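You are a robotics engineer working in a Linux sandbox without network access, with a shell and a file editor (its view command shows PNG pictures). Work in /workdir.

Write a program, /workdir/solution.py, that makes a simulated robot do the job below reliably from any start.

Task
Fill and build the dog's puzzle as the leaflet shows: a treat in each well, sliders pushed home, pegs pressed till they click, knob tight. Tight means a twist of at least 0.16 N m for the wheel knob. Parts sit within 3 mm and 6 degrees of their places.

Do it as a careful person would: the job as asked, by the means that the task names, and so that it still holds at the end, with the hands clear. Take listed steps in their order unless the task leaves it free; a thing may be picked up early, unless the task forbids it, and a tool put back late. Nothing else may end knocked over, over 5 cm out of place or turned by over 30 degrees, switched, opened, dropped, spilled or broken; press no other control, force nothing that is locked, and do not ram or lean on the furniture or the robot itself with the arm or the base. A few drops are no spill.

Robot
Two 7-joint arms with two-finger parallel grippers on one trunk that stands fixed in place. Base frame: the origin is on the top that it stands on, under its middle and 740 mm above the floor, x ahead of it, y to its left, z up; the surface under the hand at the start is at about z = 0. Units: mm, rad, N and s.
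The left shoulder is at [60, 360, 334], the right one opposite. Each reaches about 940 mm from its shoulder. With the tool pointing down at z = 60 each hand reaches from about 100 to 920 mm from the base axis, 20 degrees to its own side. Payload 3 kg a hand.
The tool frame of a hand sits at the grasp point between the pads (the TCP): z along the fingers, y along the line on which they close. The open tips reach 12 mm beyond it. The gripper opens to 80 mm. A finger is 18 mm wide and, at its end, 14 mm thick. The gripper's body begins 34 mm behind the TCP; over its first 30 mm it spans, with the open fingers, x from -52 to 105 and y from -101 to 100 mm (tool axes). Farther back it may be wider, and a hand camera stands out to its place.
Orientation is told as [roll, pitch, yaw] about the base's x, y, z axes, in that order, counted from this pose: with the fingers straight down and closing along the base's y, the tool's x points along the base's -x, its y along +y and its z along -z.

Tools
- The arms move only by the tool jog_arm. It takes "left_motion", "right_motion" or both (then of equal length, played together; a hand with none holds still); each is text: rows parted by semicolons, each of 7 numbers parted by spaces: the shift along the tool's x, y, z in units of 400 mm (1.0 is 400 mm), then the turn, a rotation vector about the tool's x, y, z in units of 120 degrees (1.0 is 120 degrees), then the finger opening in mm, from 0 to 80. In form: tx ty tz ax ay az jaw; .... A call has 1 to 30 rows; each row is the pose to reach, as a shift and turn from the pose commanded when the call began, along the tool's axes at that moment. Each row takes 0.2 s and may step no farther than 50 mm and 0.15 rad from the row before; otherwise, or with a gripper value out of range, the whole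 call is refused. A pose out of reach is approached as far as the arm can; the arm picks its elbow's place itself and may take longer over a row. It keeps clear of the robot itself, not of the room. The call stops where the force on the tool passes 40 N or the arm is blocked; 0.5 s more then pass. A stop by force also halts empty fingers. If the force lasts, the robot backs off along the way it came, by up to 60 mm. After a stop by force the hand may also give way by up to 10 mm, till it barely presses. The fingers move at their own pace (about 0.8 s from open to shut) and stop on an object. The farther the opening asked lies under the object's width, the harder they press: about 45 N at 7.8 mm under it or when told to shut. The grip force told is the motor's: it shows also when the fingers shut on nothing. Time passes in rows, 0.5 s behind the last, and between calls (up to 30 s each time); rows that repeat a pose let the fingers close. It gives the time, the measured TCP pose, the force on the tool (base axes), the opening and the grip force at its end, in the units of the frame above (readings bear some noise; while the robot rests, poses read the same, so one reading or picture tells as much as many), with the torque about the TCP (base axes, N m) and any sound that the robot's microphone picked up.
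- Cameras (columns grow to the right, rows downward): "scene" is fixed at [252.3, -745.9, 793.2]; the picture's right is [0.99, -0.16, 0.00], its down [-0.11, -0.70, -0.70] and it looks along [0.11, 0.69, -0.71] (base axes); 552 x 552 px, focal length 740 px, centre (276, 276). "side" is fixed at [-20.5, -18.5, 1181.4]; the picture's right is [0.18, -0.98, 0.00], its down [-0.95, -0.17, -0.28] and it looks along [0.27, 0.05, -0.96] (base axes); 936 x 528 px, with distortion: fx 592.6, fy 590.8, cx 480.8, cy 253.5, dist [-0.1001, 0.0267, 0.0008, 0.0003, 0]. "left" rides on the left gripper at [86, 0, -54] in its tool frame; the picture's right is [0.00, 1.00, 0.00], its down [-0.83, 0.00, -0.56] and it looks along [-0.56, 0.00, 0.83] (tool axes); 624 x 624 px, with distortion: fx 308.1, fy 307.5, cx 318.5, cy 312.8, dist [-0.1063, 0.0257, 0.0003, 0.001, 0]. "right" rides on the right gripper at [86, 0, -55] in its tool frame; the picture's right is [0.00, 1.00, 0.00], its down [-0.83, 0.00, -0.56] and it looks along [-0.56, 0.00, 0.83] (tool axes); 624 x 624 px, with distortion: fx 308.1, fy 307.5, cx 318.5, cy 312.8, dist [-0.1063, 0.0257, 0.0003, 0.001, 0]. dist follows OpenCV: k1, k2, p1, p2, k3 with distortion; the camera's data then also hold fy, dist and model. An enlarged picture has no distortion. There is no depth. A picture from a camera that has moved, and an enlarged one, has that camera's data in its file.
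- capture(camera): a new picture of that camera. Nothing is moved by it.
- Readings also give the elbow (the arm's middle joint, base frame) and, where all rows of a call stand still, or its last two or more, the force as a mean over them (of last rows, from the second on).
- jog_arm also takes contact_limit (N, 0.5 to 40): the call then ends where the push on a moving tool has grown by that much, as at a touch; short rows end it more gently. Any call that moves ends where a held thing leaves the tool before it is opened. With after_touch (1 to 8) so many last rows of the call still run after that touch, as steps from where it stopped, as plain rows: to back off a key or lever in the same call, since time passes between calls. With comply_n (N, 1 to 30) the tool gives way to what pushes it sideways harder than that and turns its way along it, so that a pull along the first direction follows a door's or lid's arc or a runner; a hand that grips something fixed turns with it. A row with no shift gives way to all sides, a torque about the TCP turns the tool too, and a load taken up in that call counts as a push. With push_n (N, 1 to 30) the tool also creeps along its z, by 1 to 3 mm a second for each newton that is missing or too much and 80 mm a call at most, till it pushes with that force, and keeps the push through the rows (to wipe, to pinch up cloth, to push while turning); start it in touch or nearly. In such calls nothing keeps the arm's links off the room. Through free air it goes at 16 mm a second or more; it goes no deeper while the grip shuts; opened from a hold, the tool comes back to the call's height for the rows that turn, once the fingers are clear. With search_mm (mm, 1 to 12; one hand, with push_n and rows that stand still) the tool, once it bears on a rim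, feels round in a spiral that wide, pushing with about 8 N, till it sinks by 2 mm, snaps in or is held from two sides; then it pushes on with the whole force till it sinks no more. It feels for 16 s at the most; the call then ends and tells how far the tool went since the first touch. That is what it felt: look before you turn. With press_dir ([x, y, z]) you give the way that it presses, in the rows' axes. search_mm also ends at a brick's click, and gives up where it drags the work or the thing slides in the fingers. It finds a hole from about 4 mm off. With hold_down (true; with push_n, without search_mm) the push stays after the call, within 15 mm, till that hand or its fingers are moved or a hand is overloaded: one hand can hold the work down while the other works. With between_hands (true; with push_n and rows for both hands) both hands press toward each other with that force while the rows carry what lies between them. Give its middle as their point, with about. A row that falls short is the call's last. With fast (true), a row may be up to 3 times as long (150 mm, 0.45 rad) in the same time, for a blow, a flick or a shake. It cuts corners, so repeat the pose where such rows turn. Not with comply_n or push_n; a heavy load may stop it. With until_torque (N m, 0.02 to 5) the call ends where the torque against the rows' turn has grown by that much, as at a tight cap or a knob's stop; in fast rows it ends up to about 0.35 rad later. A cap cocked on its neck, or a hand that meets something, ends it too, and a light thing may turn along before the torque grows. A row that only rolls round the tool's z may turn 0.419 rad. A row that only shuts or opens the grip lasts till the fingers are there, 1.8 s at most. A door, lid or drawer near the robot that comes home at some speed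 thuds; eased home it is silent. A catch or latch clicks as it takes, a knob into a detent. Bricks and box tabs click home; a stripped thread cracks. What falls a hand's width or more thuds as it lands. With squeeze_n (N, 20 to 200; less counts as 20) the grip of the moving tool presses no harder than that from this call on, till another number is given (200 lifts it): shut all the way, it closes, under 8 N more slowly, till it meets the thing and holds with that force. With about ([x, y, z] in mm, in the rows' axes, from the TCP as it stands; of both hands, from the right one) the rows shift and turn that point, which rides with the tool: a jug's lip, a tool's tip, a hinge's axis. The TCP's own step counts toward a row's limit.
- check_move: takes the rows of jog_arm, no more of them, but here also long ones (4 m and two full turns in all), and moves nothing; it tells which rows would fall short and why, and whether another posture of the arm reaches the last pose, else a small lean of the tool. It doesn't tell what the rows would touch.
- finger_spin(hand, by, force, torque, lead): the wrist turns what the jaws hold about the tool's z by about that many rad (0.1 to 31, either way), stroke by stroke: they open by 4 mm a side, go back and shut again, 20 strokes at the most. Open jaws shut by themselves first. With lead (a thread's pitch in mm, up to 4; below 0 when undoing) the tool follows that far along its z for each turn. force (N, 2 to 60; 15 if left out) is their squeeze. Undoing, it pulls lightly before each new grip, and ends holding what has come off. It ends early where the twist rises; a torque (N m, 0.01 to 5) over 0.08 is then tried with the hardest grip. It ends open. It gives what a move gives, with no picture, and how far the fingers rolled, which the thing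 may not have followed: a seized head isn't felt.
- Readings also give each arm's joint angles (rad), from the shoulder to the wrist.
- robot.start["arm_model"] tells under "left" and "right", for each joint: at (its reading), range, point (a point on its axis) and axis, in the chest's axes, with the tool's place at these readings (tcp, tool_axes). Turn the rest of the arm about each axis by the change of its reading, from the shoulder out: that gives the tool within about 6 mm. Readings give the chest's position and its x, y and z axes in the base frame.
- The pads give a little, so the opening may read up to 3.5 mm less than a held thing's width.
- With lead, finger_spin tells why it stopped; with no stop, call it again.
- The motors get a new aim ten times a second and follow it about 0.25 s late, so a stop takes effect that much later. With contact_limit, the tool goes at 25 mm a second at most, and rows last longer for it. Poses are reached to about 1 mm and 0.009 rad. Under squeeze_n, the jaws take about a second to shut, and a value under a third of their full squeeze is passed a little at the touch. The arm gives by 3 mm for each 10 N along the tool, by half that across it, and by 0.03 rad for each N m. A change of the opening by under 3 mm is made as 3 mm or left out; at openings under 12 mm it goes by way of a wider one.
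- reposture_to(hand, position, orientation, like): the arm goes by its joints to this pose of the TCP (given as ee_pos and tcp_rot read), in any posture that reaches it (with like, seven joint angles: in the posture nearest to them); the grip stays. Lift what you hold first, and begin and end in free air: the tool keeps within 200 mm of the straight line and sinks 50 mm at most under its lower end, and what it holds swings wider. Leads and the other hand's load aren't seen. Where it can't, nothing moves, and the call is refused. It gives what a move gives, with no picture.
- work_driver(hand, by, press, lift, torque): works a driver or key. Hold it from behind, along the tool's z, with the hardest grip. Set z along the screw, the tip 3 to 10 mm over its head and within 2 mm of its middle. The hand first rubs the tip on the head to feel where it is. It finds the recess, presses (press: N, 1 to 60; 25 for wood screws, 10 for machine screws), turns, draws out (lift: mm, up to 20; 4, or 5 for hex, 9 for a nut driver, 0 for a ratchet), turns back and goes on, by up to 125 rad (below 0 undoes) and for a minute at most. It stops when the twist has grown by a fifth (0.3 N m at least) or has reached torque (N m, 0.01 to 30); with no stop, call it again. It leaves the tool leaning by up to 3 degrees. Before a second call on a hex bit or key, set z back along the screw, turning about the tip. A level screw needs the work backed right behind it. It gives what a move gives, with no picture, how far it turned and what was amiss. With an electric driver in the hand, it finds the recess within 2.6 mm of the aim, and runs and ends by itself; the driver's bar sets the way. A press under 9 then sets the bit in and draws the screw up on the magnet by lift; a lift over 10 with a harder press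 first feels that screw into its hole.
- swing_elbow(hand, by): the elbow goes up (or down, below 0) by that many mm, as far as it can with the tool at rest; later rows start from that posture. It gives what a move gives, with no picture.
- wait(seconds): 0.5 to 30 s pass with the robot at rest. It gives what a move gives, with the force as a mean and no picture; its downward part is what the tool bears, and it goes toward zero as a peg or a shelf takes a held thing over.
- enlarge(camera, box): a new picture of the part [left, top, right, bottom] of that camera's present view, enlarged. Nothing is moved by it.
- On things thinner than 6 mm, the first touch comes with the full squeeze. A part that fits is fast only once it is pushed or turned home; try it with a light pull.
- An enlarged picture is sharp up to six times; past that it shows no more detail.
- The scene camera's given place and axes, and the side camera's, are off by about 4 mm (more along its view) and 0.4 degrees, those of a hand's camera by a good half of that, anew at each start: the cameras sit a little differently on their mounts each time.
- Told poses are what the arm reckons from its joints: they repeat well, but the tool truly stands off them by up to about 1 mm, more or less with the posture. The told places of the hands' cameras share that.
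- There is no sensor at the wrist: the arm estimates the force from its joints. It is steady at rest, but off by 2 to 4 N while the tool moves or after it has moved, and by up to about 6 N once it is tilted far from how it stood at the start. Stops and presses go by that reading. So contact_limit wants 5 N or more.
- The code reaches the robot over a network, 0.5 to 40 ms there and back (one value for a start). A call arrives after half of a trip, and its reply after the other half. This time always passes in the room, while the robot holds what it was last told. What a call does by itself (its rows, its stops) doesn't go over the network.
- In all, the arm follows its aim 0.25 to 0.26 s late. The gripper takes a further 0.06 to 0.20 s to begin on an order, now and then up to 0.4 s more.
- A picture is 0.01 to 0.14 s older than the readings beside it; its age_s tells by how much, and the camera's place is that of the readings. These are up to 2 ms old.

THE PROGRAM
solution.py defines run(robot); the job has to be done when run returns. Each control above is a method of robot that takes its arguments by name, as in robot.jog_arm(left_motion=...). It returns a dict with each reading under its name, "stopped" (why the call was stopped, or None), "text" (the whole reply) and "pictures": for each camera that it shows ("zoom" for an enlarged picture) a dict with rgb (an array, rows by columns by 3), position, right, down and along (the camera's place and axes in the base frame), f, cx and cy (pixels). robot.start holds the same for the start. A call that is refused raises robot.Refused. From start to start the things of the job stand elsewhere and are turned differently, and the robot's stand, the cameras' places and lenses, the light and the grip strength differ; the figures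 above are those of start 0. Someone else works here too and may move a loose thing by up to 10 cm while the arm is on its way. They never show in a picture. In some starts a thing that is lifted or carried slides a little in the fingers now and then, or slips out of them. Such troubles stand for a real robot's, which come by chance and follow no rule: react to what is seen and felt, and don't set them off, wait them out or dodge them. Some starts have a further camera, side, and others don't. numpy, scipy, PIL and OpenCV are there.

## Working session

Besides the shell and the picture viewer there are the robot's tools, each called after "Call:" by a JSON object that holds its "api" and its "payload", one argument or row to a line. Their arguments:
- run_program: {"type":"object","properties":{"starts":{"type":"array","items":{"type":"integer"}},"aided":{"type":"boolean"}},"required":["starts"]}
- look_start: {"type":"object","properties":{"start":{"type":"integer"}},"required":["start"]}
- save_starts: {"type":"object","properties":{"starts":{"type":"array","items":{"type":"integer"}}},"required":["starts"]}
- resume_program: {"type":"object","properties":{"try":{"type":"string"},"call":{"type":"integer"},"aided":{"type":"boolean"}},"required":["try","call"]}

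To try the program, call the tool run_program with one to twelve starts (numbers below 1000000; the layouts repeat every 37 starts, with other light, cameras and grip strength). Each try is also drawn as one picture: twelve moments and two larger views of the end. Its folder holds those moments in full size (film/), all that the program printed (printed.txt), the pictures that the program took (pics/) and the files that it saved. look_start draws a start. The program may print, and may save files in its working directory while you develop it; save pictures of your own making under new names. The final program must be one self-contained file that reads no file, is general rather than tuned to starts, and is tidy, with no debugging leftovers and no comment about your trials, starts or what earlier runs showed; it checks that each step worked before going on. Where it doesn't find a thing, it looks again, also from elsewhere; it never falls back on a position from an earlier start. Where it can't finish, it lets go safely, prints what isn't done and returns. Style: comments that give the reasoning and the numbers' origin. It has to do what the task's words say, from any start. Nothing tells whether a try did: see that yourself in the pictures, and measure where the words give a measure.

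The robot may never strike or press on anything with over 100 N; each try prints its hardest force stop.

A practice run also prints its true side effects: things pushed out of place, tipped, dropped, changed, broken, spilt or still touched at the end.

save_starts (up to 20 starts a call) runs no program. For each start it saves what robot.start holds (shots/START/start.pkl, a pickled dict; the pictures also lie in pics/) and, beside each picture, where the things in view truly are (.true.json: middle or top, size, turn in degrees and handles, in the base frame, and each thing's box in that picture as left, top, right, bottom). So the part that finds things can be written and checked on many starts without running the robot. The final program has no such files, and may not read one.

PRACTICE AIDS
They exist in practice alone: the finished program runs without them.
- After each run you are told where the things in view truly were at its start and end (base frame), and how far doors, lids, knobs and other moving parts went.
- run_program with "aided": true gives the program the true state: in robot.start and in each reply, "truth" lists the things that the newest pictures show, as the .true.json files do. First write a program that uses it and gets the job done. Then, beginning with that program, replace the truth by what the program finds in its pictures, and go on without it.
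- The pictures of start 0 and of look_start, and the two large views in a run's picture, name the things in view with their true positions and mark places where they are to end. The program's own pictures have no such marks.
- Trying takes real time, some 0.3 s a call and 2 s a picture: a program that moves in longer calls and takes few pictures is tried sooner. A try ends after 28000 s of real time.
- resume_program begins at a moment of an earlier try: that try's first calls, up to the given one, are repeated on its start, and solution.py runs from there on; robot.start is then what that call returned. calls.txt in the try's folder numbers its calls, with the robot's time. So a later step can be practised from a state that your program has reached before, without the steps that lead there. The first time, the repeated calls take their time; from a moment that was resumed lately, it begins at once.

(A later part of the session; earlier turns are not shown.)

Call:
{"api": "run_program", "payload": {
  "starts": [383,384,385,386,388,389,391,392],
  "aided": true
}}

```text
start 383: the program ran to its end; ended at 695 s after 566 calls; force stops 0; side effects: none; picture: runs/035_start383/film.png
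truly, at the start (base frame, mm): puzzle board middle [417.0, -145.0, 37.0], turned -86.0 degrees; round dog treat middle [504.0, 165.0, 8.0], turned -109.0 degrees; round dog treat middle [200.0, 48.0, 8.0], turned -28.0 degrees; round dog treat middle [503.0, 73.0, 8.0], turned -175.0 degrees; round dog treat middle [496.0, 206.0, 8.0], turned -176.0 degrees; round dog treat middle [142.0, -53.0, 11.0], turned 94.0 degrees; round dog treat middle [229.0, 117.0, 8.0], turned 100.0 degrees; round dog treat middle [186.0, 240.0, 8.0], turned 52.0 degrees; round dog treat middle [296.0, 265.0, 16.0], turned -82.0 degrees; window wheel middle [600.0, 311.0, 11.0], turned 141.0 degrees; wheel collar middle [155.0, -69.0, 5.0], turned -56.0 degrees; puzzle slider middle [155.0, -569.0, 14.0], turned -134.0 degrees; puzzle slider middle [279.0, -380.0, 14.0], turned -75.0 degrees; red cone middle [376.0, -348.0, 21.0], turned -7.0 degrees; yellow cone middle [204.0, -168.0, 21.0], turned -157.0 degrees; blue cone middle [415.0, -440.0, 21.0], turned -62.0 degrees
truly, at the end (base frame, mm): puzzle board middle [412.0, -139.0, 37.0], turned -86.0 degrees; round dog treat middle [434.0, -111.0, 16.0], turned -124.0 degrees; round dog treat middle [483.0, -253.0, 16.0], turned -103.0 degrees; round dog treat middle [483.0, -133.0, 16.0], turned -145.0 degrees; round dog treat middle [439.0, -163.0, 16.0], turned 124.0 degrees; round dog treat middle [352.0, -197.0, 16.0], turned 102.0 degrees; round dog treat middle [344.0, -90.0, 16.0], turned 56.0 degrees; round dog treat middle [348.0, -144.0, 16.0], turned 81.0 degrees; round dog treat middle [467.0, -16.0, 16.0], turned -127.0 degrees; window wheel middle [453.0, -136.0, 42.0], turned -86.0 degrees; wheel collar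 middle [452.0, -137.0, 58.0], turned -26.0 degrees; puzzle slider middle [483.0, -253.0, 45.0], turned -86.0 degrees; puzzle slider middle [467.0, -17.0, 45.0], turned -86.0 degrees; red cone middle [345.0, -89.0, 45.0], turned 4.0 degrees; yellow cone middle [348.0, -143.0, 45.0], turned 143.0 degrees; blue cone middle [352.0, -197.0, 45.0], turned -17.0 degrees
first slider: the slider stays 2.2 mm above its seat
The puzzle is filled and built.
 t 695.1

start 384: the program ran to its end; ended at 675 s after 534 calls; force stops 1, the hardest at 40 N; side effects: none; picture: runs/035_start384/film.png
truly, at the start (base frame, mm): puzzle board middle [365.0, -244.0, 37.0], turned -91.0 degrees; round dog treat middle [190.0, 94.0, 16.0], turned -42.0 degrees; round dog treat middle [261.0, -55.0, 8.0], turned -72.0 degrees; round dog treat middle [579.0, -167.0, 8.0], turned -2.0 degrees; round dog treat middle [376.0, 188.0, 8.0], turned 166.0 degrees; round dog treat middle [277.0, 79.0, 16.0], turned 6.0 degrees; round dog treat middle [420.0, 116.0, 8.0], turned -167.0 degrees; round dog treat middle [540.0, 4.0, 8.0], turned 95.0 degrees; round dog treat middle [515.0, 138.0, 8.0], turned -59.0 degrees; window wheel middle [442.0, 12.0, 11.0], turned -107.0 degrees; wheel collar middle [539.0, 231.0, 5.0], turned -67.0 degrees; puzzle slider middle [242.0, -464.0, 14.0], turned 1.0 degrees; puzzle slider middle [164.0, -246.0, 14.0], turned -127.0 degrees; red cone middle [431.0, -627.0, 21.0], turned 50.0 degrees; yellow cone middle [369.0, -549.0, 21.0], turned 53.0 degrees; blue cone middle [301.0, -615.0, 21.0], turned -168.0 degrees
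truly, at the end (base frame, mm): puzzle board middle [364.0, -244.0, 37.0], turned -91.0 degrees; round dog treat middle [299.0, -297.0, 16.0], turned 49.0 degrees; round dog treat middle [427.0, -127.0, 16.0], turned -43.0 degrees; round dog treat middle [301.0, -189.0, 16.0], turned -77.0 degrees; round dog treat middle [426.0, -362.0, 16.0], turned -44.0 degrees; round dog treat middle [300.0, -243.0, 16.0], turned -7.0 degrees; round dog treat middle [389.0, -217.0, 16.0], turned 163.0 degrees; round dog treat middle [389.0, -270.0, 16.0], turned 127.0 degrees; round dog treat middle [438.0, -244.0, 16.0], turned -43.0 degrees; window wheel middle [405.0, -244.0, 42.0], turned -90.0 degrees; wheel collar middle [404.0, -244.0, 58.0], turned -127.0 degrees; puzzle slider middle [426.0, -363.0, 45.0], turned 89.0 degrees; puzzle slider middle [428.0, -127.0, 45.0], turned -91.0 degrees; red cone middle [301.0, -189.0, 45.0], turned 125.0 degrees; yellow cone middle [301.0, -243.0, 45.0], turned -7.0 degrees; blue cone middle [300.0, -297.0, 45.0], turned -123.0 degrees
treat 4: the fingers stopped at 0 mm, not on the treat
The puzzle is filled and built.
 t 675.0

start 385: the program ran to its end; ended at 661 s after 548 calls; force stops 0; side effects: none; picture: runs/035_start385/film.png
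truly, at the start (base frame, mm): puzzle board middle [381.0, -137.0, 37.0], turned -89.0 degrees; round dog treat middle [375.0, 136.0, 16.0], turned 127.0 degrees; round dog treat middle [438.0, 258.0, 8.0], turned -173.0 degrees; round dog treat middle [564.0, 45.0, 8.0], turned -114.0 degrees; round dog treat middle [139.0, 171.0, 8.0], turned 158.0 degrees; round dog treat middle [205.0, 57.0, 8.0], turned -65.0 degrees; round dog treat middle [193.0, -48.0, 8.0], turned 127.0 degrees; round dog treat middle [631.0, 122.0, 8.0], turned -139.0 degrees; round dog treat middle [114.0, 214.0, 8.0], turned 92.0 degrees; window wheel middle [472.0, 138.0, 11.0], turned 175.0 degrees; wheel collar middle [195.0, 10.0, 5.0], turned 161.0 degrees; puzzle slider middle [331.0, -352.0, 14.0], turned -105.0 degrees; puzzle slider middle [128.0, -168.0, 14.0], turned -94.0 degrees; red cone middle [559.0, -356.0, 21.0], turned -30.0 degrees; yellow cone middle [413.0, -465.0, 21.0], turned 128.0 degrees; blue cone middle [302.0, -534.0, 21.0], turned -162.0 degrees
truly, at the end (base frame, mm): puzzle board middle [378.0, -135.0, 37.0], turned -89.0 degrees; round dog treat middle [441.0, -252.0, 16.0], turned 94.0 degrees; round dog treat middle [438.0, -17.0, 16.0], turned 154.0 degrees; round dog treat middle [404.0, -161.0, 16.0], turned -84.0 degrees; round dog treat middle [314.0, -83.0, 16.0], turned -94.0 degrees; round dog treat middle [315.0, -190.0, 16.0], turned -86.0 degrees; round dog treat middle [402.0, -109.0, 16.0], turned 140.0 degrees; round dog treat middle [449.0, -135.0, 16.0], turned -124.0 degrees; round dog treat middle [313.0, -135.0, 16.0], turned 79.0 degrees; window wheel middle [419.0, -134.0, 42.0], turned -88.0 degrees; wheel collar middle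 [418.0, -134.0, 58.0], turned 175.0 degrees; puzzle slider middle [438.0, -16.0, 45.0], turned -89.0 degrees; puzzle slider middle [442.0, -253.0, 45.0], turned -89.0 degrees; red cone middle [314.0, -83.0, 45.0], turned 29.0 degrees; yellow cone middle [314.0, -136.0, 45.0], turned -112.0 degrees; blue cone middle [316.0, -191.0, 45.0], turned -88.0 degrees
treat 6: the fingers stopped at 0 mm, not on the treat
The puzzle is filled and built.
 t 661.2

start 386: the program ran to its end; ended at 671 s after 531 calls; force stops 0; side effects: none; picture: runs/035_start386/film.png
truly, at the start (base frame, mm): puzzle board middle [317.0, -154.0, 37.0], turned -3.0 degrees; round dog treat middle [193.0, 197.0, 8.0], turned 39.0 degrees; round dog treat middle [455.0, 208.0, 8.0], turned 30.0 degrees; round dog treat middle [486.0, 118.0, 8.0], turned -138.0 degrees; round dog treat middle [129.0, 164.0, 8.0], turned 143.0 degrees; round dog treat middle [388.0, 52.0, 11.0], turned -172.0 degrees; round dog treat middle [362.0, 10.0, 8.0], turned 131.0 degrees; round dog treat middle [434.0, 257.0, 8.0], turned 99.0 degrees; round dog treat middle [593.0, -45.0, 8.0], turned -84.0 degrees; window wheel middle [596.0, 178.0, 11.0], turned 49.0 degrees; wheel collar middle [419.0, 108.0, 5.0], turned 108.0 degrees; puzzle slider middle [251.0, -321.0, 14.0], turned 165.0 degrees; puzzle slider middle [568.0, -298.0, 14.0], turned -49.0 degrees; red cone middle [343.0, -514.0, 21.0], turned 150.0 degrees; yellow cone middle [424.0, -526.0, 21.0], turned 49.0 degrees; blue cone middle [396.0, -427.0, 21.0], turned -60.0 degrees
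truly, at the end (base frame, mm): puzzle board middle [315.0, -155.0, 37.0], turned -3.0 degrees; round dog treat middle [311.0, -218.0, 16.0], turned 22.0 degrees; round dog treat middle [319.0, -82.0, 16.0], turned -13.0 degrees; round dog treat middle [290.0, -127.0, 16.0], turned 146.0 degrees; round dog treat middle [366.0, -222.0, 16.0], turned 128.0 degrees; round dog treat middle [258.0, -215.0, 16.0], turned 71.0 degrees; round dog treat middle [344.0, -130.0, 16.0], turned 159.0 degrees; round dog treat middle [436.0, -99.0, 16.0], turned 68.0 degrees; round dog treat middle [200.0, -86.0, 16.0], turned -111.0 degrees; window wheel middle [317.0, -115.0, 42.0], turned -3.0 degrees; wheel collar middle [317.0, -114.0, 58.0], turned 94.0 degrees; puzzle slider middle [200.0, -86.0, 45.0], turned 177.0 degrees; puzzle slider middle [436.0, -99.0, 45.0], turned -3.0 degrees; red cone middle [257.0, -216.0, 45.0], turned -105.0 degrees; yellow cone middle [311.0, -219.0, 45.0], turned 94.0 degrees; blue cone middle [364.0, -222.0, 45.0], turned -15.0 degrees
collar: the collar is no longer where it was seen
The puzzle is filled and built.
 t 671.0

start 388: the program ran to its end; ended at 738 s after 597 calls; force stops 0; side effects: none; picture: runs/035_start388/film.png
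truly, at the start (base frame, mm): puzzle board middle [393.0, -33.0, 37.0], turned -92.0 degrees; round dog treat middle [212.0, 404.0, 8.0], turned -137.0 degrees; round dog treat middle [590.0, 452.0, 8.0], turned -28.0 degrees; round dog treat middle [372.0, 367.0, 16.0], turned -36.0 degrees; round dog treat middle [530.0, 458.0, 8.0], turned -172.0 degrees; round dog treat middle [184.0, 111.0, 8.0], turned -61.0 degrees; round dog treat middle [622.0, 326.0, 8.0], turned 152.0 degrees; round dog treat middle [425.0, 347.0, 8.0], turned -163.0 degrees; round dog treat middle [235.0, 185.0, 8.0], turned 121.0 degrees; window wheel middle [535.0, 228.0, 11.0], turned -78.0 degrees; wheel collar middle [546.0, 132.0, 5.0], turned 9.0 degrees; puzzle slider middle [234.0, -34.0, 14.0], turned 139.0 degrees; puzzle slider middle [559.0, -170.0, 14.0], turned 161.0 degrees; red cone middle [138.0, -162.0, 21.0], turned -99.0 degrees; yellow cone middle [294.0, -513.0, 21.0], turned 84.0 degrees; blue cone middle [424.0, -420.0, 21.0], turned 87.0 degrees
truly, at the end (base frame, mm): puzzle board middle [393.0, -33.0, 37.0], turned -92.0 degrees; round dog treat middle [328.0, -84.0, 16.0], turned -60.0 degrees; round dog treat middle [466.0, -33.0, 16.0], turned -40.0 degrees; round dog treat middle [330.0, 23.0, 16.0], turned -63.0 degrees; round dog treat middle [416.0, -60.0, 16.0], turned 176.0 degrees; round dog treat middle [459.0, 82.0, 16.0], turned -101.0 degrees; round dog treat middle [418.0, -6.0, 16.0], turned 107.0 degrees; round dog treat middle [329.0, -30.0, 16.0], turned 90.0 degrees; round dog treat middle [451.0, -152.0, 16.0], turned 71.0 degrees; window wheel middle [433.0, -34.0, 42.0], turned -92.0 degrees; wheel collar middle [433.0, -34.0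, 58.0], turned -5.0 degrees; puzzle slider middle [452.0, -154.0, 45.0], turned 88.0 degrees; puzzle slider middle [459.0, 83.0, 45.0], turned -92.0 degrees; red cone middle [331.0, 23.0, 45.0], turned -84.0 degrees; yellow cone middle [329.0, -31.0, 45.0], turned -156.0 degrees; blue cone middle [327.0, -85.0, 45.0], turned 151.0 degrees
treat 8: the right hand was stopped on its way: out of reach
second peg: the peg slipped out of the fingers
The puzzle is filled and built.
 t 737.8

start 389: the program ran to its end; ended at 685 s after 574 calls; force stops 0; side effects: none; picture: runs/035_start389/film.png
truly, at the start (base frame, mm): puzzle board middle [381.0, 264.0, 37.0], turned -86.0 degrees; round dog treat middle [454.0, 685.0, 8.0], turned 26.0 degrees; round dog treat middle [124.0, 604.0, 8.0], turned -56.0 degrees; round dog treat middle [458.0, 607.0, 8.0], turned 60.0 degrees; round dog treat middle [97.0, 661.0, 8.0], turned 37.0 degrees; round dog treat middle [100.0, 476.0, 8.0], turned -97.0 degrees; round dog treat middle [563.0, 340.0, 8.0], turned 168.0 degrees; round dog treat middle [427.0, 502.0, 8.0], turned 90.0 degrees; round dog treat middle [516.0, 455.0, 8.0], turned 163.0 degrees; window wheel middle [555.0, 547.0, 11.0], turned -89.0 degrees; wheel collar middle [494.0, 756.0, 5.0], turned 140.0 degrees; puzzle slider middle [247.0, 6.0, 14.0], turned -174.0 degrees; puzzle slider middle [455.0, -102.0, 14.0], turned -34.0 degrees; red cone middle [550.0, -27.0, 21.0], turned -179.0 degrees; yellow cone middle [556.0, 179.0, 21.0], turned -23.0 degrees; blue cone middle [217.0, 137.0, 21.0], turned 20.0 degrees
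truly, at the end (base frame, mm): puzzle board middle [379.0, 264.0, 37.0], turned -86.0 degrees; round dog treat middle [448.0, 150.0, 16.0], turned -33.0 degrees; round dog treat middle [316.0, 259.0, 16.0], turned -130.0 degrees; round dog treat middle [433.0, 386.0, 16.0], turned 49.0 degrees; round dog treat middle [311.0, 314.0, 16.0], turned -159.0 degrees; round dog treat middle [318.0, 205.0, 16.0], turned -97.0 degrees; round dog treat middle [401.0, 293.0, 16.0], turned 154.0 degrees; round dog treat middle [449.0, 270.0, 16.0], turned 60.0 degrees; round dog treat middle [404.0, 239.0, 16.0], turned 175.0 degrees; window wheel middle [419.0, 267.0, 42.0], turned -85.0 degrees; wheel collar middle [418.0, 267.0, 58.0], turned 79.0 degrees; puzzle slider middle [434.0, 386.0, 45.0], turned -86.0 degrees; puzzle slider middle [448.0, 150.0, 45.0], turned -86.0 degrees; red cone middle [311.0, 314.0, 45.0], turned -146.0 degrees; yellow cone middle [315.0, 260.0, 45.0], turned 82.0 degrees; blue cone middle [318.0, 206.0, 45.0], turned 20.0 degrees
treat 3: the treat is no longer where it was seen
wheel: the wheel slipped out of the fingers
The puzzle is filled and built.
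 t 684.7

start 391: the program ran to its end; ended at 633 s after 526 calls; force stops 1, the hardest at 40 N; side effects: none; picture: runs/035_start391/film.png
truly, at the start (base frame, mm): puzzle board middle [400.0, 171.0, 37.0], turned -89.0 degrees; round dog treat middle [497.0, 376.0, 8.0], turned 12.0 degrees; round dog treat middle [397.0, 531.0, 16.0], turned -121.0 degrees; round dog treat middle [348.0, 449.0, 16.0], turned -152.0 degrees; round dog treat middle [132.0, 568.0, 8.0], turned -59.0 degrees; round dog treat middle [201.0, 487.0, 8.0], turned 57.0 degrees; round dog treat middle [171.0, 288.0, 8.0], turned 78.0 degrees; round dog treat middle [568.0, 436.0, 8.0], turned 125.0 degrees; round dog treat middle [498.0, 431.0, 8.0], turned -80.0 degrees; window wheel middle [681.0, 439.0, 11.0], turned -131.0 degrees; wheel collar middle [322.0, 643.0, 5.0], turned 57.0 degrees; puzzle slider middle [555.0, 218.0, 14.0], turned -56.0 degrees; puzzle slider middle [120.0, -11.0, 14.0], turned -57.0 degrees; red cone middle [398.0, -98.0, 21.0], turned 52.0 degrees; yellow cone middle [252.0, -57.0, 21.0], turned -32.0 degrees; blue cone middle [310.0, -287.0, 21.0], turned 14.0 degrees
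truly, at the end (base frame, mm): puzzle board middle [399.0, 171.0, 37.0], turned -89.0 degrees; round dog treat middle [423.0, 198.0, 16.0], turned -2.0 degrees; round dog treat middle [458.0, 291.0, 16.0], turned -150.0 degrees; round dog treat middle [464.0, 54.0, 16.0], turned 148.0 degrees; round dog treat middle [334.0, 224.0, 16.0], turned -178.0 degrees; round dog treat middle [335.0, 169.0, 16.0], turned -79.0 degrees; round dog treat middle [337.0, 116.0, 16.0], turned -145.0 degrees; round dog treat middle [469.0, 173.0, 16.0], turned 111.0 degrees; round dog treat middle [424.0, 145.0, 16.0], turned -125.0 degrees; window wheel middle [439.0, 172.0, 42.0], turned -89.0 degrees; wheel collar middle [438.0, 172.0, 58.0], turned -18.0 degrees; puzzle slider middle [459.0, 291.0, 45.0], turned 91.0 degrees; puzzle slider middle [465.0, 54.0, 45.0], turned -89.0 degrees; red cone middle [334.0, 223.0, 45.0], turned 82.0 degrees; yellow cone middle [335.0, 169.0, 45.0], turned -19.0 degrees; blue cone middle [336.0, 116.0, 45.0], turned 49.0 degrees
The puzzle is filled and built.
 t 633.0

start 392: the program ran to its end; ended at 668 s after 532 calls; force stops 0; side effects: none; picture: runs/035_start392/film.png
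truly, at the start (base frame, mm): puzzle board middle [340.0, 124.0, 37.0], turned -2.0 degrees; round dog treat middle [522.0, 330.0, 8.0], turned -32.0 degrees; round dog treat middle [459.0, 345.0, 8.0], turned 105.0 degrees; round dog treat middle [148.0, 502.0, 8.0], turned 110.0 degrees; round dog treat middle [352.0, 360.0, 16.0], turned -113.0 degrees; round dog treat middle [452.0, 276.0, 8.0], turned -159.0 degrees; round dog treat middle [531.0, 141.0, 8.0], turned 84.0 degrees; round dog treat middle [199.0, 359.0, 8.0], turned 85.0 degrees; round dog treat middle [317.0, 426.0, 16.0], turned -157.0 degrees; window wheel middle [632.0, 400.0, 11.0], turned -30.0 degrees; wheel collar middle [300.0, 522.0, 5.0], turned 104.0 degrees; puzzle slider middle [360.0, -81.0, 14.0], turned 160.0 degrees; puzzle slider middle [283.0, -313.0, 14.0], turned 112.0 degrees; red cone middle [199.0, -304.0, 21.0], turned 6.0 degrees; yellow cone middle [208.0, -111.0, 21.0], turned 1.0 degrees; blue cone middle [440.0, -292.0, 21.0], turned 89.0 degrees
truly, at the end (base frame, mm): puzzle board middle [340.0, 125.0, 37.0], turned -2.0 degrees; round dog treat middle [460.0, 184.0, 16.0], turned -45.0 degrees; round dog treat middle [224.0, 191.0, 16.0], turned 136.0 degrees; round dog treat middle [338.0, 62.0, 16.0], turned -39.0 degrees; round dog treat middle [341.0, 195.0, 16.0], turned -115.0 degrees; round dog treat middle [367.0, 149.0, 16.0], turned -134.0 degrees; round dog treat middle [316.0, 150.0, 16.0], turned 100.0 degrees; round dog treat middle [391.0, 60.0, 16.0], turned 54.0 degrees; round dog treat middle [284.0, 62.0, 16.0], turned 158.0 degrees; window wheel middle [341.0, 165.0, 42.0], turned -2.0 degrees; wheel collar middle [340.0, 165.0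, 58.0], turned 38.0 degrees; puzzle slider middle [224.0, 191.0, 45.0], turned 179.0 degrees; puzzle slider middle [460.0, 184.0, 45.0], turned 178.0 degrees; red cone middle [284.0, 63.0, 45.0], turned -40.0 degrees; yellow cone middle [338.0, 62.0, 45.0], turned 27.0 degrees; blue cone middle [392.0, 60.0, 45.0], turned 103.0 degrees
treat 1: the fingers stopped at 0 mm, not on the treat
The puzzle is filled and built.
 t 668.2
```

```bash
cd /workdir; ls runs/035_start388 | grep -v "^v[0-9]\|^scene" ; ls runs/035_start388/film; grep -B6 -A3 "stopped on its way" runs/035_start388/log.txt | sed 's/  */ /g; s/, /,/g; s/\.0\b//g' | cut -c1-330; for r in 035_start388 035_start389 034_start393; do grep -B5 -A6 "slipped out" runs/$r/log.txt | grep -v " plan " | sed 's/  */ /g; s/, /,/g; s/\.0\b//g' | cut -c1-230; echo; done; df -h /workdir | tail -1
```

```text
calls.txt
film
film.png
loc.pkl
log.txt
pics
printed.txt
solution.py
00_0s.png
01_23s.png
02_57s.png
03_82s.png
04_106s.png
05_134s.png
06_186s.png
07_231s.png
08_367s.png
09_480s.png
10_657s.png
11_738s.png
[ 154.9] check right 14 right hand would fall short: row 12,13,14 (row 12: the arm would meet the other arm; short by 92 mm and 0 rad; no clear posture reaches the last pose from here; it does with the tool turned by [0.367,0.367,0] rad about the base axes)
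[ 154.9] check right 17 right hand would fall short: row 16,17 (row 16: the arm would meet the other arm; short by 68 mm and 0.07 rad; no clear posture reaches the last pose from here; it does with the tool turned by [0.367,0.367,0] rad about the base axes)
[ 154.9] check right 22 right hand would fall short: row 21,22 (row 21: the arm would meet the other arm; short by 60 mm and 0.07 rad; no clear posture reaches the last pose from here; it does with the tool turned by [0.367,0.367,0] rad about the base axes)
[ 154.9] approach right [211.7,409.3,17] yaw 180 lean -0 hover 77 cost 2.09 REFUSED q [1.6,0.1,-0.7,2.8,-0.2,0,0.6]
[ 154.9] plan treat [211.7,409.3,7.5] yaw 0 tilt 0 dir 0 -> (np.float64(4.47),'right',None) 1.3s
[ 162.8] call jog_arm right {'fast': True} right hand out of reach,approached as far as the arm can: row 11 (row 11: the arm would meet the other arm; short by 11 mm and 0.017 rad) at [223.2,406,81.4] F [0.6,0,1.4] q3 0.51
treat 8: the right hand was stopped on its way: out of reach
[ 164.3] call jog_arm right {} right hand out of reach,approached as far as the arm can: row 2 (row 2: the arm would meet the other arm; short by 16 mm and 0 rad) at [223.9,405.2,116.9] F [-0.1,-0.2,-1] q3 0.85
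[ 164.3] ==== treat 8 attempt 1 call 146
[ 164.3] plan treat [211.7,409.3,7.5] yaw 0 tilt 0 dir 0 -> (np.float64(4.6),'right',None) 1.1s
[ 597.6] lower left err [-0.5,0.3,0.3] F [-0.8,-0.9,3]
[ 599.8] grip peg gap 16.5 load [-9.3,0,13.4] 
[ 601.2] call swing_elbow left {'by': 37.824482783647795} at [341.8,-316.9,86.1] F [-1,0,1.1] q3 0.33
[ 602.4] call jog_arm left {'fast': True} stopped in row 3 (left hand): the held thing left the tool; the commanded pose is now the measured one at [375.8,-288.2,129.7] F [-1.3,-0.1,0.4] q3 0.06
second peg: the peg slipped out of the fingers
[ 603.3] ==== second peg attempt 1 call 379
[ 603.3] search peg True
[ 605.2] board [140] [392.6,-30.6] -92.09 score 0.81 moved [0.4,2.3] [([393,-33,37],-92,0)]
[ 605.2] locate v142 peg [282,-369,16] -> [283.1,-365.5,16] yaw 0 tilt 180 dir -90 0.86 0.79 [] 0.2s
[ 608.7] approach left [287.3,-363,22.3] yaw 30 lean 55 hover 82.26 cost 1.5 ok q [1.1,1.1,0,1.2,1.1,1.2,1]

[ 164.1] approach left [555.1,546.6,20.5] yaw 45 lean -0 hover 80.5 cost 0.15 ok q [-1,0.5,0.6,2.3,-0.5,0.5,0.8]
[ 164.1] locate v74 wheel [555.1,546.6,11] -> [556.5,547.7,10.9] yaw -90.2 tilt 0 dir 0 0.56 0.98 [([555,547,11],-89,0)] 0.5s
[ 167.6] lower left err [-0.6,-0.1,-0.4] F [-1.6,1.1,1.6]
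[ 169.8] call jog_arm left {} stopped in row 2 (left hand): the held thing left the tool; the commanded pose is now the measured one at [555.9,547.5,90.5] F [-0.3,-0.1,2.4] q3 0.62
wheel: the wheel slipped out of the fingers
[ 170.7] ==== wheel attempt 1 call 174
[ 170.7] search wheel True
[ 172.4] board [76] [381.4,264.8] -86.28 score 0.86 moved [-0.4,1.1] [([381,264,37],-86,0)]
[ 173.9] call swing_elbow left {'by': 18.866901335802936} at [425,252,200.8] F [-1.7,0,1.2] q3 0.55
[ 175.6] locate v79 wheel [552,543,10.9] -> [553.8,545.7,11] yaw -95.3 tilt 0 dir 0 0.66 0.97 [([554,545,11],-95,0)] 0.6s

[ 591.1] approach left [484.1,343,20.5] yaw -90 lean -0 hover 80.5 cost 0.24 ok q [0,0.2,0,2.6,-0,0.3,-1.5]
[ 591.1] locate v250 wheel [484.1,343,11] -> [485.5,344.5,11] yaw 139.4 tilt 0 dir 0 0.76 0.95 [([485,344,11],139,0)] 0.2s
[ 594.4] lower left err [0.1,-0.5,-0.6] F [2.1,-1.3,0.2]
[ 596.5] call jog_arm left {} stopped in row 2 (left hand): the held thing left the tool; the commanded pose is now the measured one at [485.3,344,89.6] F [3.6,-1,-0.9] q3 0.04
wheel: the wheel slipped out of the fingers
[ 597.6] ==== wheel attempt 1 call 507
[ 597.6] search wheel True
[ 599.7] board [252] [338.2,-80] -90.01 score 0.82 moved [-0.3,0.2] [([338,-80,37],-90,0)]
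[ 602.6] locate v255 wheel [483,342,10.9] -> [484.9,342.1,11] yaw 135.5 tilt 0 dir 0 0.71 0.98 [([485,341,11],136,0)] 0.5s
[ 606.5] approach left [484.9,342.1,20.5] yaw 75 lean -0 hover 80.5 cost 0.29 ok q [0,0.2,0,2.6,-0,0.3,1.4]

/dev/vda        252G  7.9G   74G  10% /
```

```bash
cd /workdir/tmp; python k12.py 035_start383 035_start384 035_start385 035_start386 035_start388 035_start389 035_start391 035_start392 034_start381 034_start382 034_start393 034_start405 > offs.txt; awk -F'|' '{print $3}' offs.txt | sort -n | awk '{a[NR]=$1} END{print NR, a[int(NR*0.5)], a[int(NR*0.9)], a[NR]}'; sort -t'|' -k3 -n offs.txt | tail -14 | cut -c1-200
```

```text
96 0.8 1.5 3.6
start384 4 left z 54.4 lean -0 | off(yaw frame) [-1.3 -0.7] |1.5| sc 0.88 lower err [-0.1 -0.8] board fr [-0.  -1.5] truth [ 0.7 -0.5] [-0.5, -0.0, 10.1] [0.1, -0.0, 0.2]
start385 1 left z 45.0 lean -0 | off(yaw frame) [-0.1 -1.5] |1.5| sc 0.89 lower err [ 0.6 -0. ] board fr [ 1.3 -0.9] truth [ 2.3 -0.4] [-0.3, 0.1, 9.8] [0.2, 0.1, 0.2]
start386 1 left z 46.8 lean -0 | off(yaw frame) [-1.4  0.6] |1.5| sc 0.92 lower err [0.1 0.3] board fr [0.5 1.4] truth [0.3 0.5] [1.1, 0.2, 9.6] [0.4, 0.2, 0.5]
start393 8 left z 47.0 lean 50 | off(yaw frame) [-1.4 -0.2] |1.5| sc 0.83 lower err [-0.9  0. ] board fr [-0.6  1.3] truth [-0.2  0.5] [-6.6, 0.3, 11.9] [0.1, 0.3, 0.1]
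start384 5 left z 56.3 lean 15 | off(yaw frame) [-1.5 -0.7] |1.6| sc 0.84 lower err [0.5 0. ] board fr [-0.7  1.5] truth [-0.5  1.1] [-2.2, 0.3, 11.4] [-0.1, 0.3, -0.2]
start392 1 right z 46.8 lean -0 | off(yaw frame) [-1.5 -0.2] |1.6| sc 0.94 lower err [-0.1  0.2] board fr [-0.2 -1.6] truth [-0.5 -0.9] [-0.1, 0.2, 11.8] [-0.8, 0.2, 2.1]
start392 5 left z 54.4 lean -0 | off(yaw frame) [-1.6 -0.3] |1.6| sc 0.82 lower err [-0.3 -0.1] board fr [0.5 1.5] truth [0.8 0.7] [0.2, 0.2, 9.2] [-0.0, 0.2, -0.1]
start386 2 left z 45.0 lean -0 | off(yaw frame) [-1.8 -0. ] |1.8| sc 0.94 lower err [-0.9 -0.4] board fr [0.8 1.7] truth [0.1 1. ] [0.0, -0.3, 9.2] [0.3, -0.3, 0.4]
start388 2 left z 45.0 lean -0 | off(yaw frame) [-1.5  1.2] |1.9| sc 0.90 lower err [-0.  1.] board fr [-1.8 -0.7] truth [-0.7  0.6] [0.1, 0.3, 10.1] [0.3, 0.3, 0.4]
start389 1 left z 45.0 lean -0 | off(yaw frame) [-1.7  0.9] |1.9| sc 0.94 lower err [-0.5  0.4] board fr [-1.7 -0.9] truth [-2.9 -2.1] [-0.0, 0.1, 9.9] [-0.3, 0.1, -0.4]
start392 2 right z 46.8 lean -0 | off(yaw frame) [ 1.3 -1.6] |2.0| sc 0.93 lower err [-0.2  0.3] board fr [ 1.9 -0.7] truth [ 2.  -0.2] [0.3, 0.2, 8.2] [-0.1, 0.2, -0.1]
start384 1 left z 45.0 lean -0 | off(yaw frame) [1.6 2.2] |2.7| sc 0.84 lower err [0.5 0.6] board fr [-1.1  2.4] truth [-0.5  4.4] [0.8, 0.2, 9.1] [0.1, 0.2, 0.1]
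start382 2 left z 45.0 lean -0 | off(yaw frame) [-0.1  3.5] |3.5| sc 0.89 lower err [0.3 0.3] board fr [-0.   3.5] truth [0.4 3.7] [0.2, 0.1, 10.0] [-0.0, 0.1, -0.0]
start388 1 left z 45.0 lean -0 | off(yaw frame) [ 0.9 -3.5] |3.6| sc 0.56 lower err [0.4 0.6] board fr [ 3.5 -0.9] truth [-1.9  3. ] [-0.5, 0.3, 9.7] [-0.3, 0.3, -0.4]
```

```bash
cd /workdir; wc -l src/*.py; cat dev/build.sh; cat dev/wrap.py; ls runs | tail -20
```

```text
    88 src/a_head.py
   273 src/b_motion.py
   136 src/c_shapes.py
   273 src/d_view.py
    69 src/e_colour.py
   231 src/f_find.py
   239 src/g_scene.py
   436 src/h_plan.py
   399 src/i_worker.py
   380 src/j_job.py
  2524 total
#!/bin/bash
# build.sh [extra files]: with arguments a development build, without the final one
cd /workdir; cat src/[a-z]_*.py "$@" > solution.py; python3 -m py_compile solution.py && awk 'length>100{print FILENAME": "FNR": "length}' src/*.py


# ======================= development wrapper =======================
import sys, pickle, time, traceback
_N=[0]; _K={}
def _t(): return _K['link'].readings['clock']
def _r(x,n=1): return np.round(np.asarray(x,float),n).tolist()
def _ps(p): return f"{_r(p.middle)} yaw {math.degrees(p.yaw):.1f} tilt {math.degrees(p.tilt):.0f} dir {math.degrees(heading(p.axes[:,2])):.0f}"
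def _tool(p):
    y,l=yaw_and_lean(p.axes); return f"{_r(p.middle)} yaw {math.degrees(y):.0f} lean {math.degrees(l):.0f}"
def _log(*a): print(f"[{_t():6.1f}]",*[(_ps(x) if isinstance(x,Pose) else round(float(x),2) if isinstance(x,(float,np.floating)) else _r(x) if isinstance(x,np.ndarray) else _short(x) if isinstance(x,str) else x) for x in a])
def _short(t):
    return ' | '.join(l for l in t.split('\n') if not l.startswith(('left_','right_','chest','clock')) and 'joints allow' not in l)[:300]
def _truth(name,near):
    key={'treat':'treat','wheel':'window wheel'}.get(name,name)
    T=sorted([t for t in _K['link'].readings.get('truth') or [] if key in t['name']],key=lambda t:apart(t['centre'],near))[:1]
    return [(t['centre'],t['yaw'],t['tilt']) for t in T]
_li=Link.__init__
def _linit(s,robot): _li(s,robot); _K['link']=s
Link.__init__=_linit
_lc=Link.call
def _lcall(s,tool,**a):
    r=_lc(s,tool,**a); _K['calls']=_K.get('calls',0)+1
    if tool not in('capture','enlarge'):
        t=_short(r['text']); t=' | '.join(p for p in t.split(' | ') if not p.startswith('stops so far'))
        h=a.get('hand') or ('left' if 'left_motion' in a else 'right')
        if t or tool!='jog_arm' or r[h+'_contact_force'][2]>8: _log('      call',tool,h,{k:v for k,v in a.items() if 'motion' not in k and k not in('like','hand')},t,'at',r[h+'_ee_pos'],'F',r[h+'_contact_force'],'q3',r[h+'_joint angles'][2])
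    return r
Link.call=_lcall
def _fs(s,poses):
    picks = np.unique(np.linspace(0, len(poses) - 1, 30).astype(int))
    t=s.link.robot.check_move(**s.rows([poses[k] for k in picks]))['text']
    if 'fall short' in t: _log('      check',s.name,len(picks),t.replace(' (1 is at the shoulder)',''))
    return 'fall short' in t
Arm.falls_short=_fs
_hd=Hand.developed
def _dev(s,p):
    v=_hd(s,p); _N[0]+=1; v.n=_N[0]
    if SAVE:
        d={k:x for k,x in p.items() if k!='rgb'}; L=s.link.readings
        d.update(ee=L[s.name+'_ee_pos'],rot=L[s.name+'_tcp_rot'],gap=s.gap,seat=s.seat,wood=s.wood,hand=s.name,jpg=cv2.imencode('.jpg',p['rgb'][...,::-1],[1,95])[1])
        pickle.dump(d,open(f'v{_N[0]:03d}.pkl','wb'))
    return v
Hand.developed=_dev
_loc=locate
def locate(view,kind,guess,floors,least,known=None):
    t0=time.process_time(); t=_loc(view,kind,guess,floors,least,known)
    _log('   locate',f'v{view.n}',kind.name,np.asarray(guess),'->',*((t.pose,_ft([view],kind.shape,t.pose,shifts(0.01*X_AXIS),())[1],overlap(t.outline(view),patch_near(view,kind,guess)),_truth(kind.name,t.pose.middle)) if t else (None,)),f'{time.process_time()-t0:.1f}s')
    _K.setdefault('loc',[]).append((view.n,kind.name,np.asarray(guess),floors,(known.middle,known.axes) if known else None,(t.pose.middle,t.pose.axes) if t else None))
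    pickle.dump(_K['loc'],open('loc.pkl','wb'))
    return t
_fb=Scene.fit_board
def _fitb(s,views,board,covers=()):
    b,sc=_fb(s,views,board,covers); _log('   board',[v.n for v in views],b.middle[:2],math.degrees(b.yaw),'score',sc,'moved',(b.middle-board.middle)[:2],_truth('board',b.middle)); return b,sc
Scene.fit_board=_fitb
_ft=fit
def fit(*a,**k):
    r=_ft(*a,**k); _K['score']=r[1]; _K['pose']=r[0]; _K.setdefault('scores',[]).append(round(r[1],2)); return r
def _wrap(cls,name,before=None,after=None):
    f=getattr(cls,name)
    def g(s,*a,**k):
        x=before(s,*a,**k) if before else None
        r=f(s,*a,**k)
        if after: after(s,r,x,*a,**k)
        return r
    setattr(cls,name,g)
_wrap(Worker,'see_load',lambda s,h,v:(_K.update(scores=[]),h.load.pose)[1],lambda s,r,x,h,v:_log('   load',f'v{_N[0]}',h.load.pose.middle,'change',h.load.pose.middle-x.middle,np.degrees(rotvec_of(h.load.pose.axes@x.axes.T)),'score',_K['scores'],'base',h.carried.pose,_truth(h.load.kind.name,h.position)))
_wrap(Worker,'approach',None,lambda s,r,x,st,*a:_log('  approach',st.hand.name,_tool(st.tool),'hover',st.hover,'cost',st.cost,'ok' if r else 'REFUSED','q',_r(st.hand.joints)))
_wrap(Worker,'lower',None,lambda s,r,x,st,c:_log('  lower',st.hand.name,'err',st.hand.position-st.tool.middle,'F',st.hand.read('contact_force')))
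_wrap(Arm,'untwist',lambda s:_log('  untwist',s.name,_r(s.joints)),lambda s,r,x:_log('  untwisted',_r(s.joints)))
_wrap(Worker,'search',lambda s,k,thorough:_log('  search',k.name,thorough))
_wrap(Worker,'set_down',lambda s,*a:_log('  set_down'))
_wrap(Worker,'grip',None,lambda s,r,x,p,t:_log('  grip',t.kind.name,'gap',p.grip.hand.gap,'load',p.grip.hand.load.pose.middle,'' if p.square else 'RESCUE'))
_cs=camera_seat
def camera_seat(v):
    r=_cs(v); _log('seat',r,_K['score']); return r
_wrap(Job,'fill',lambda s,p,a:_log('====',p.name,'attempt',a,'call',_K.get('calls')))
_pl=Planner.plan
def _plan(s,thing,goal,direct_only=False):
    t0=time.process_time(); r=_pl(s,thing,goal,direct_only)
    if not direct_only: _log('  plan',thing.kind.name,thing.pose,'->',r and (round(r.cost,2),r.grip.hand.name,r.stop and (_r(r.stop.foot),r.stop.tilt,r.stop.heading)),f'{time.process_time()-t0:.1f}s')
    return r
Planner.plan=_plan
def _insp(s,r,x,place,h,v,c):
    nm=place.kind.name; B=s.scene.board
    _log('  inspect',f'v{v.n}',place.name,'->',r,*((_K['score'],_K['pose'].seen_from(B)) if nm!='treat' else ()),[(_r(B.to_own(np.array(t[0]))),round(t[1]-math.degrees(B.yaw),1),t[2]) for t in _truth(nm,B.to_base(place.home))])
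_wrap(Job,'inspect',None,_insp)
def _dump(s,name='scene.pkl'):
    S=s.scene; P=lambda p:p and (p.middle,p.axes)
    pickle.dump(dict(table=np.packbits(S.table),board=P(S.board),pad=P(S.pad),rack=P(S.rack),leaflet=S.leaflet,loose=[(t.kind.name,P(t.pose)) for t in S.loose],placed={k:(t.kind.name,P(t.pose)) for k,t in S.placed.items()},seats=[h.seat for h in s.hands],woods=[h.wood for h in s.hands]),open(name,'wb'))
_wrap(Worker,'get_bearings',None,lambda s,r,x,*a:(_dump(s),_log('missing',{k.name:s.scene.missing(k) for k in KINDS.values() if s.scene.missing(k)})))
_wrap(Job,'fill',lambda s,p,a:_dump(s,f"scene_{p.name.replace(' ','_')}.pkl"))
_run=run
def run(robot):
    out=sys.stdout; sys.stdout=open('log.txt','w',buffering=1)
    try: MAIN(robot)
    except Exception: traceback.print_exc(file=sys.stdout); traceback.print_exc(file=out)
    _log('end')
    sys.stdout=out
    print(''.join(l for l in open('log.txt') if not l.startswith('['))[-1200:],'t',_t())
SAVE=True; MAIN=_run
032_start16
032_start18
032_start19
032_start6
033_start16
033_start18
033_start19
033_start6
034_start381
034_start382
034_start393
034_start405
035_start383
035_start384
035_start385
035_start386
035_start388
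035_start389
035_start391
035_start392
```

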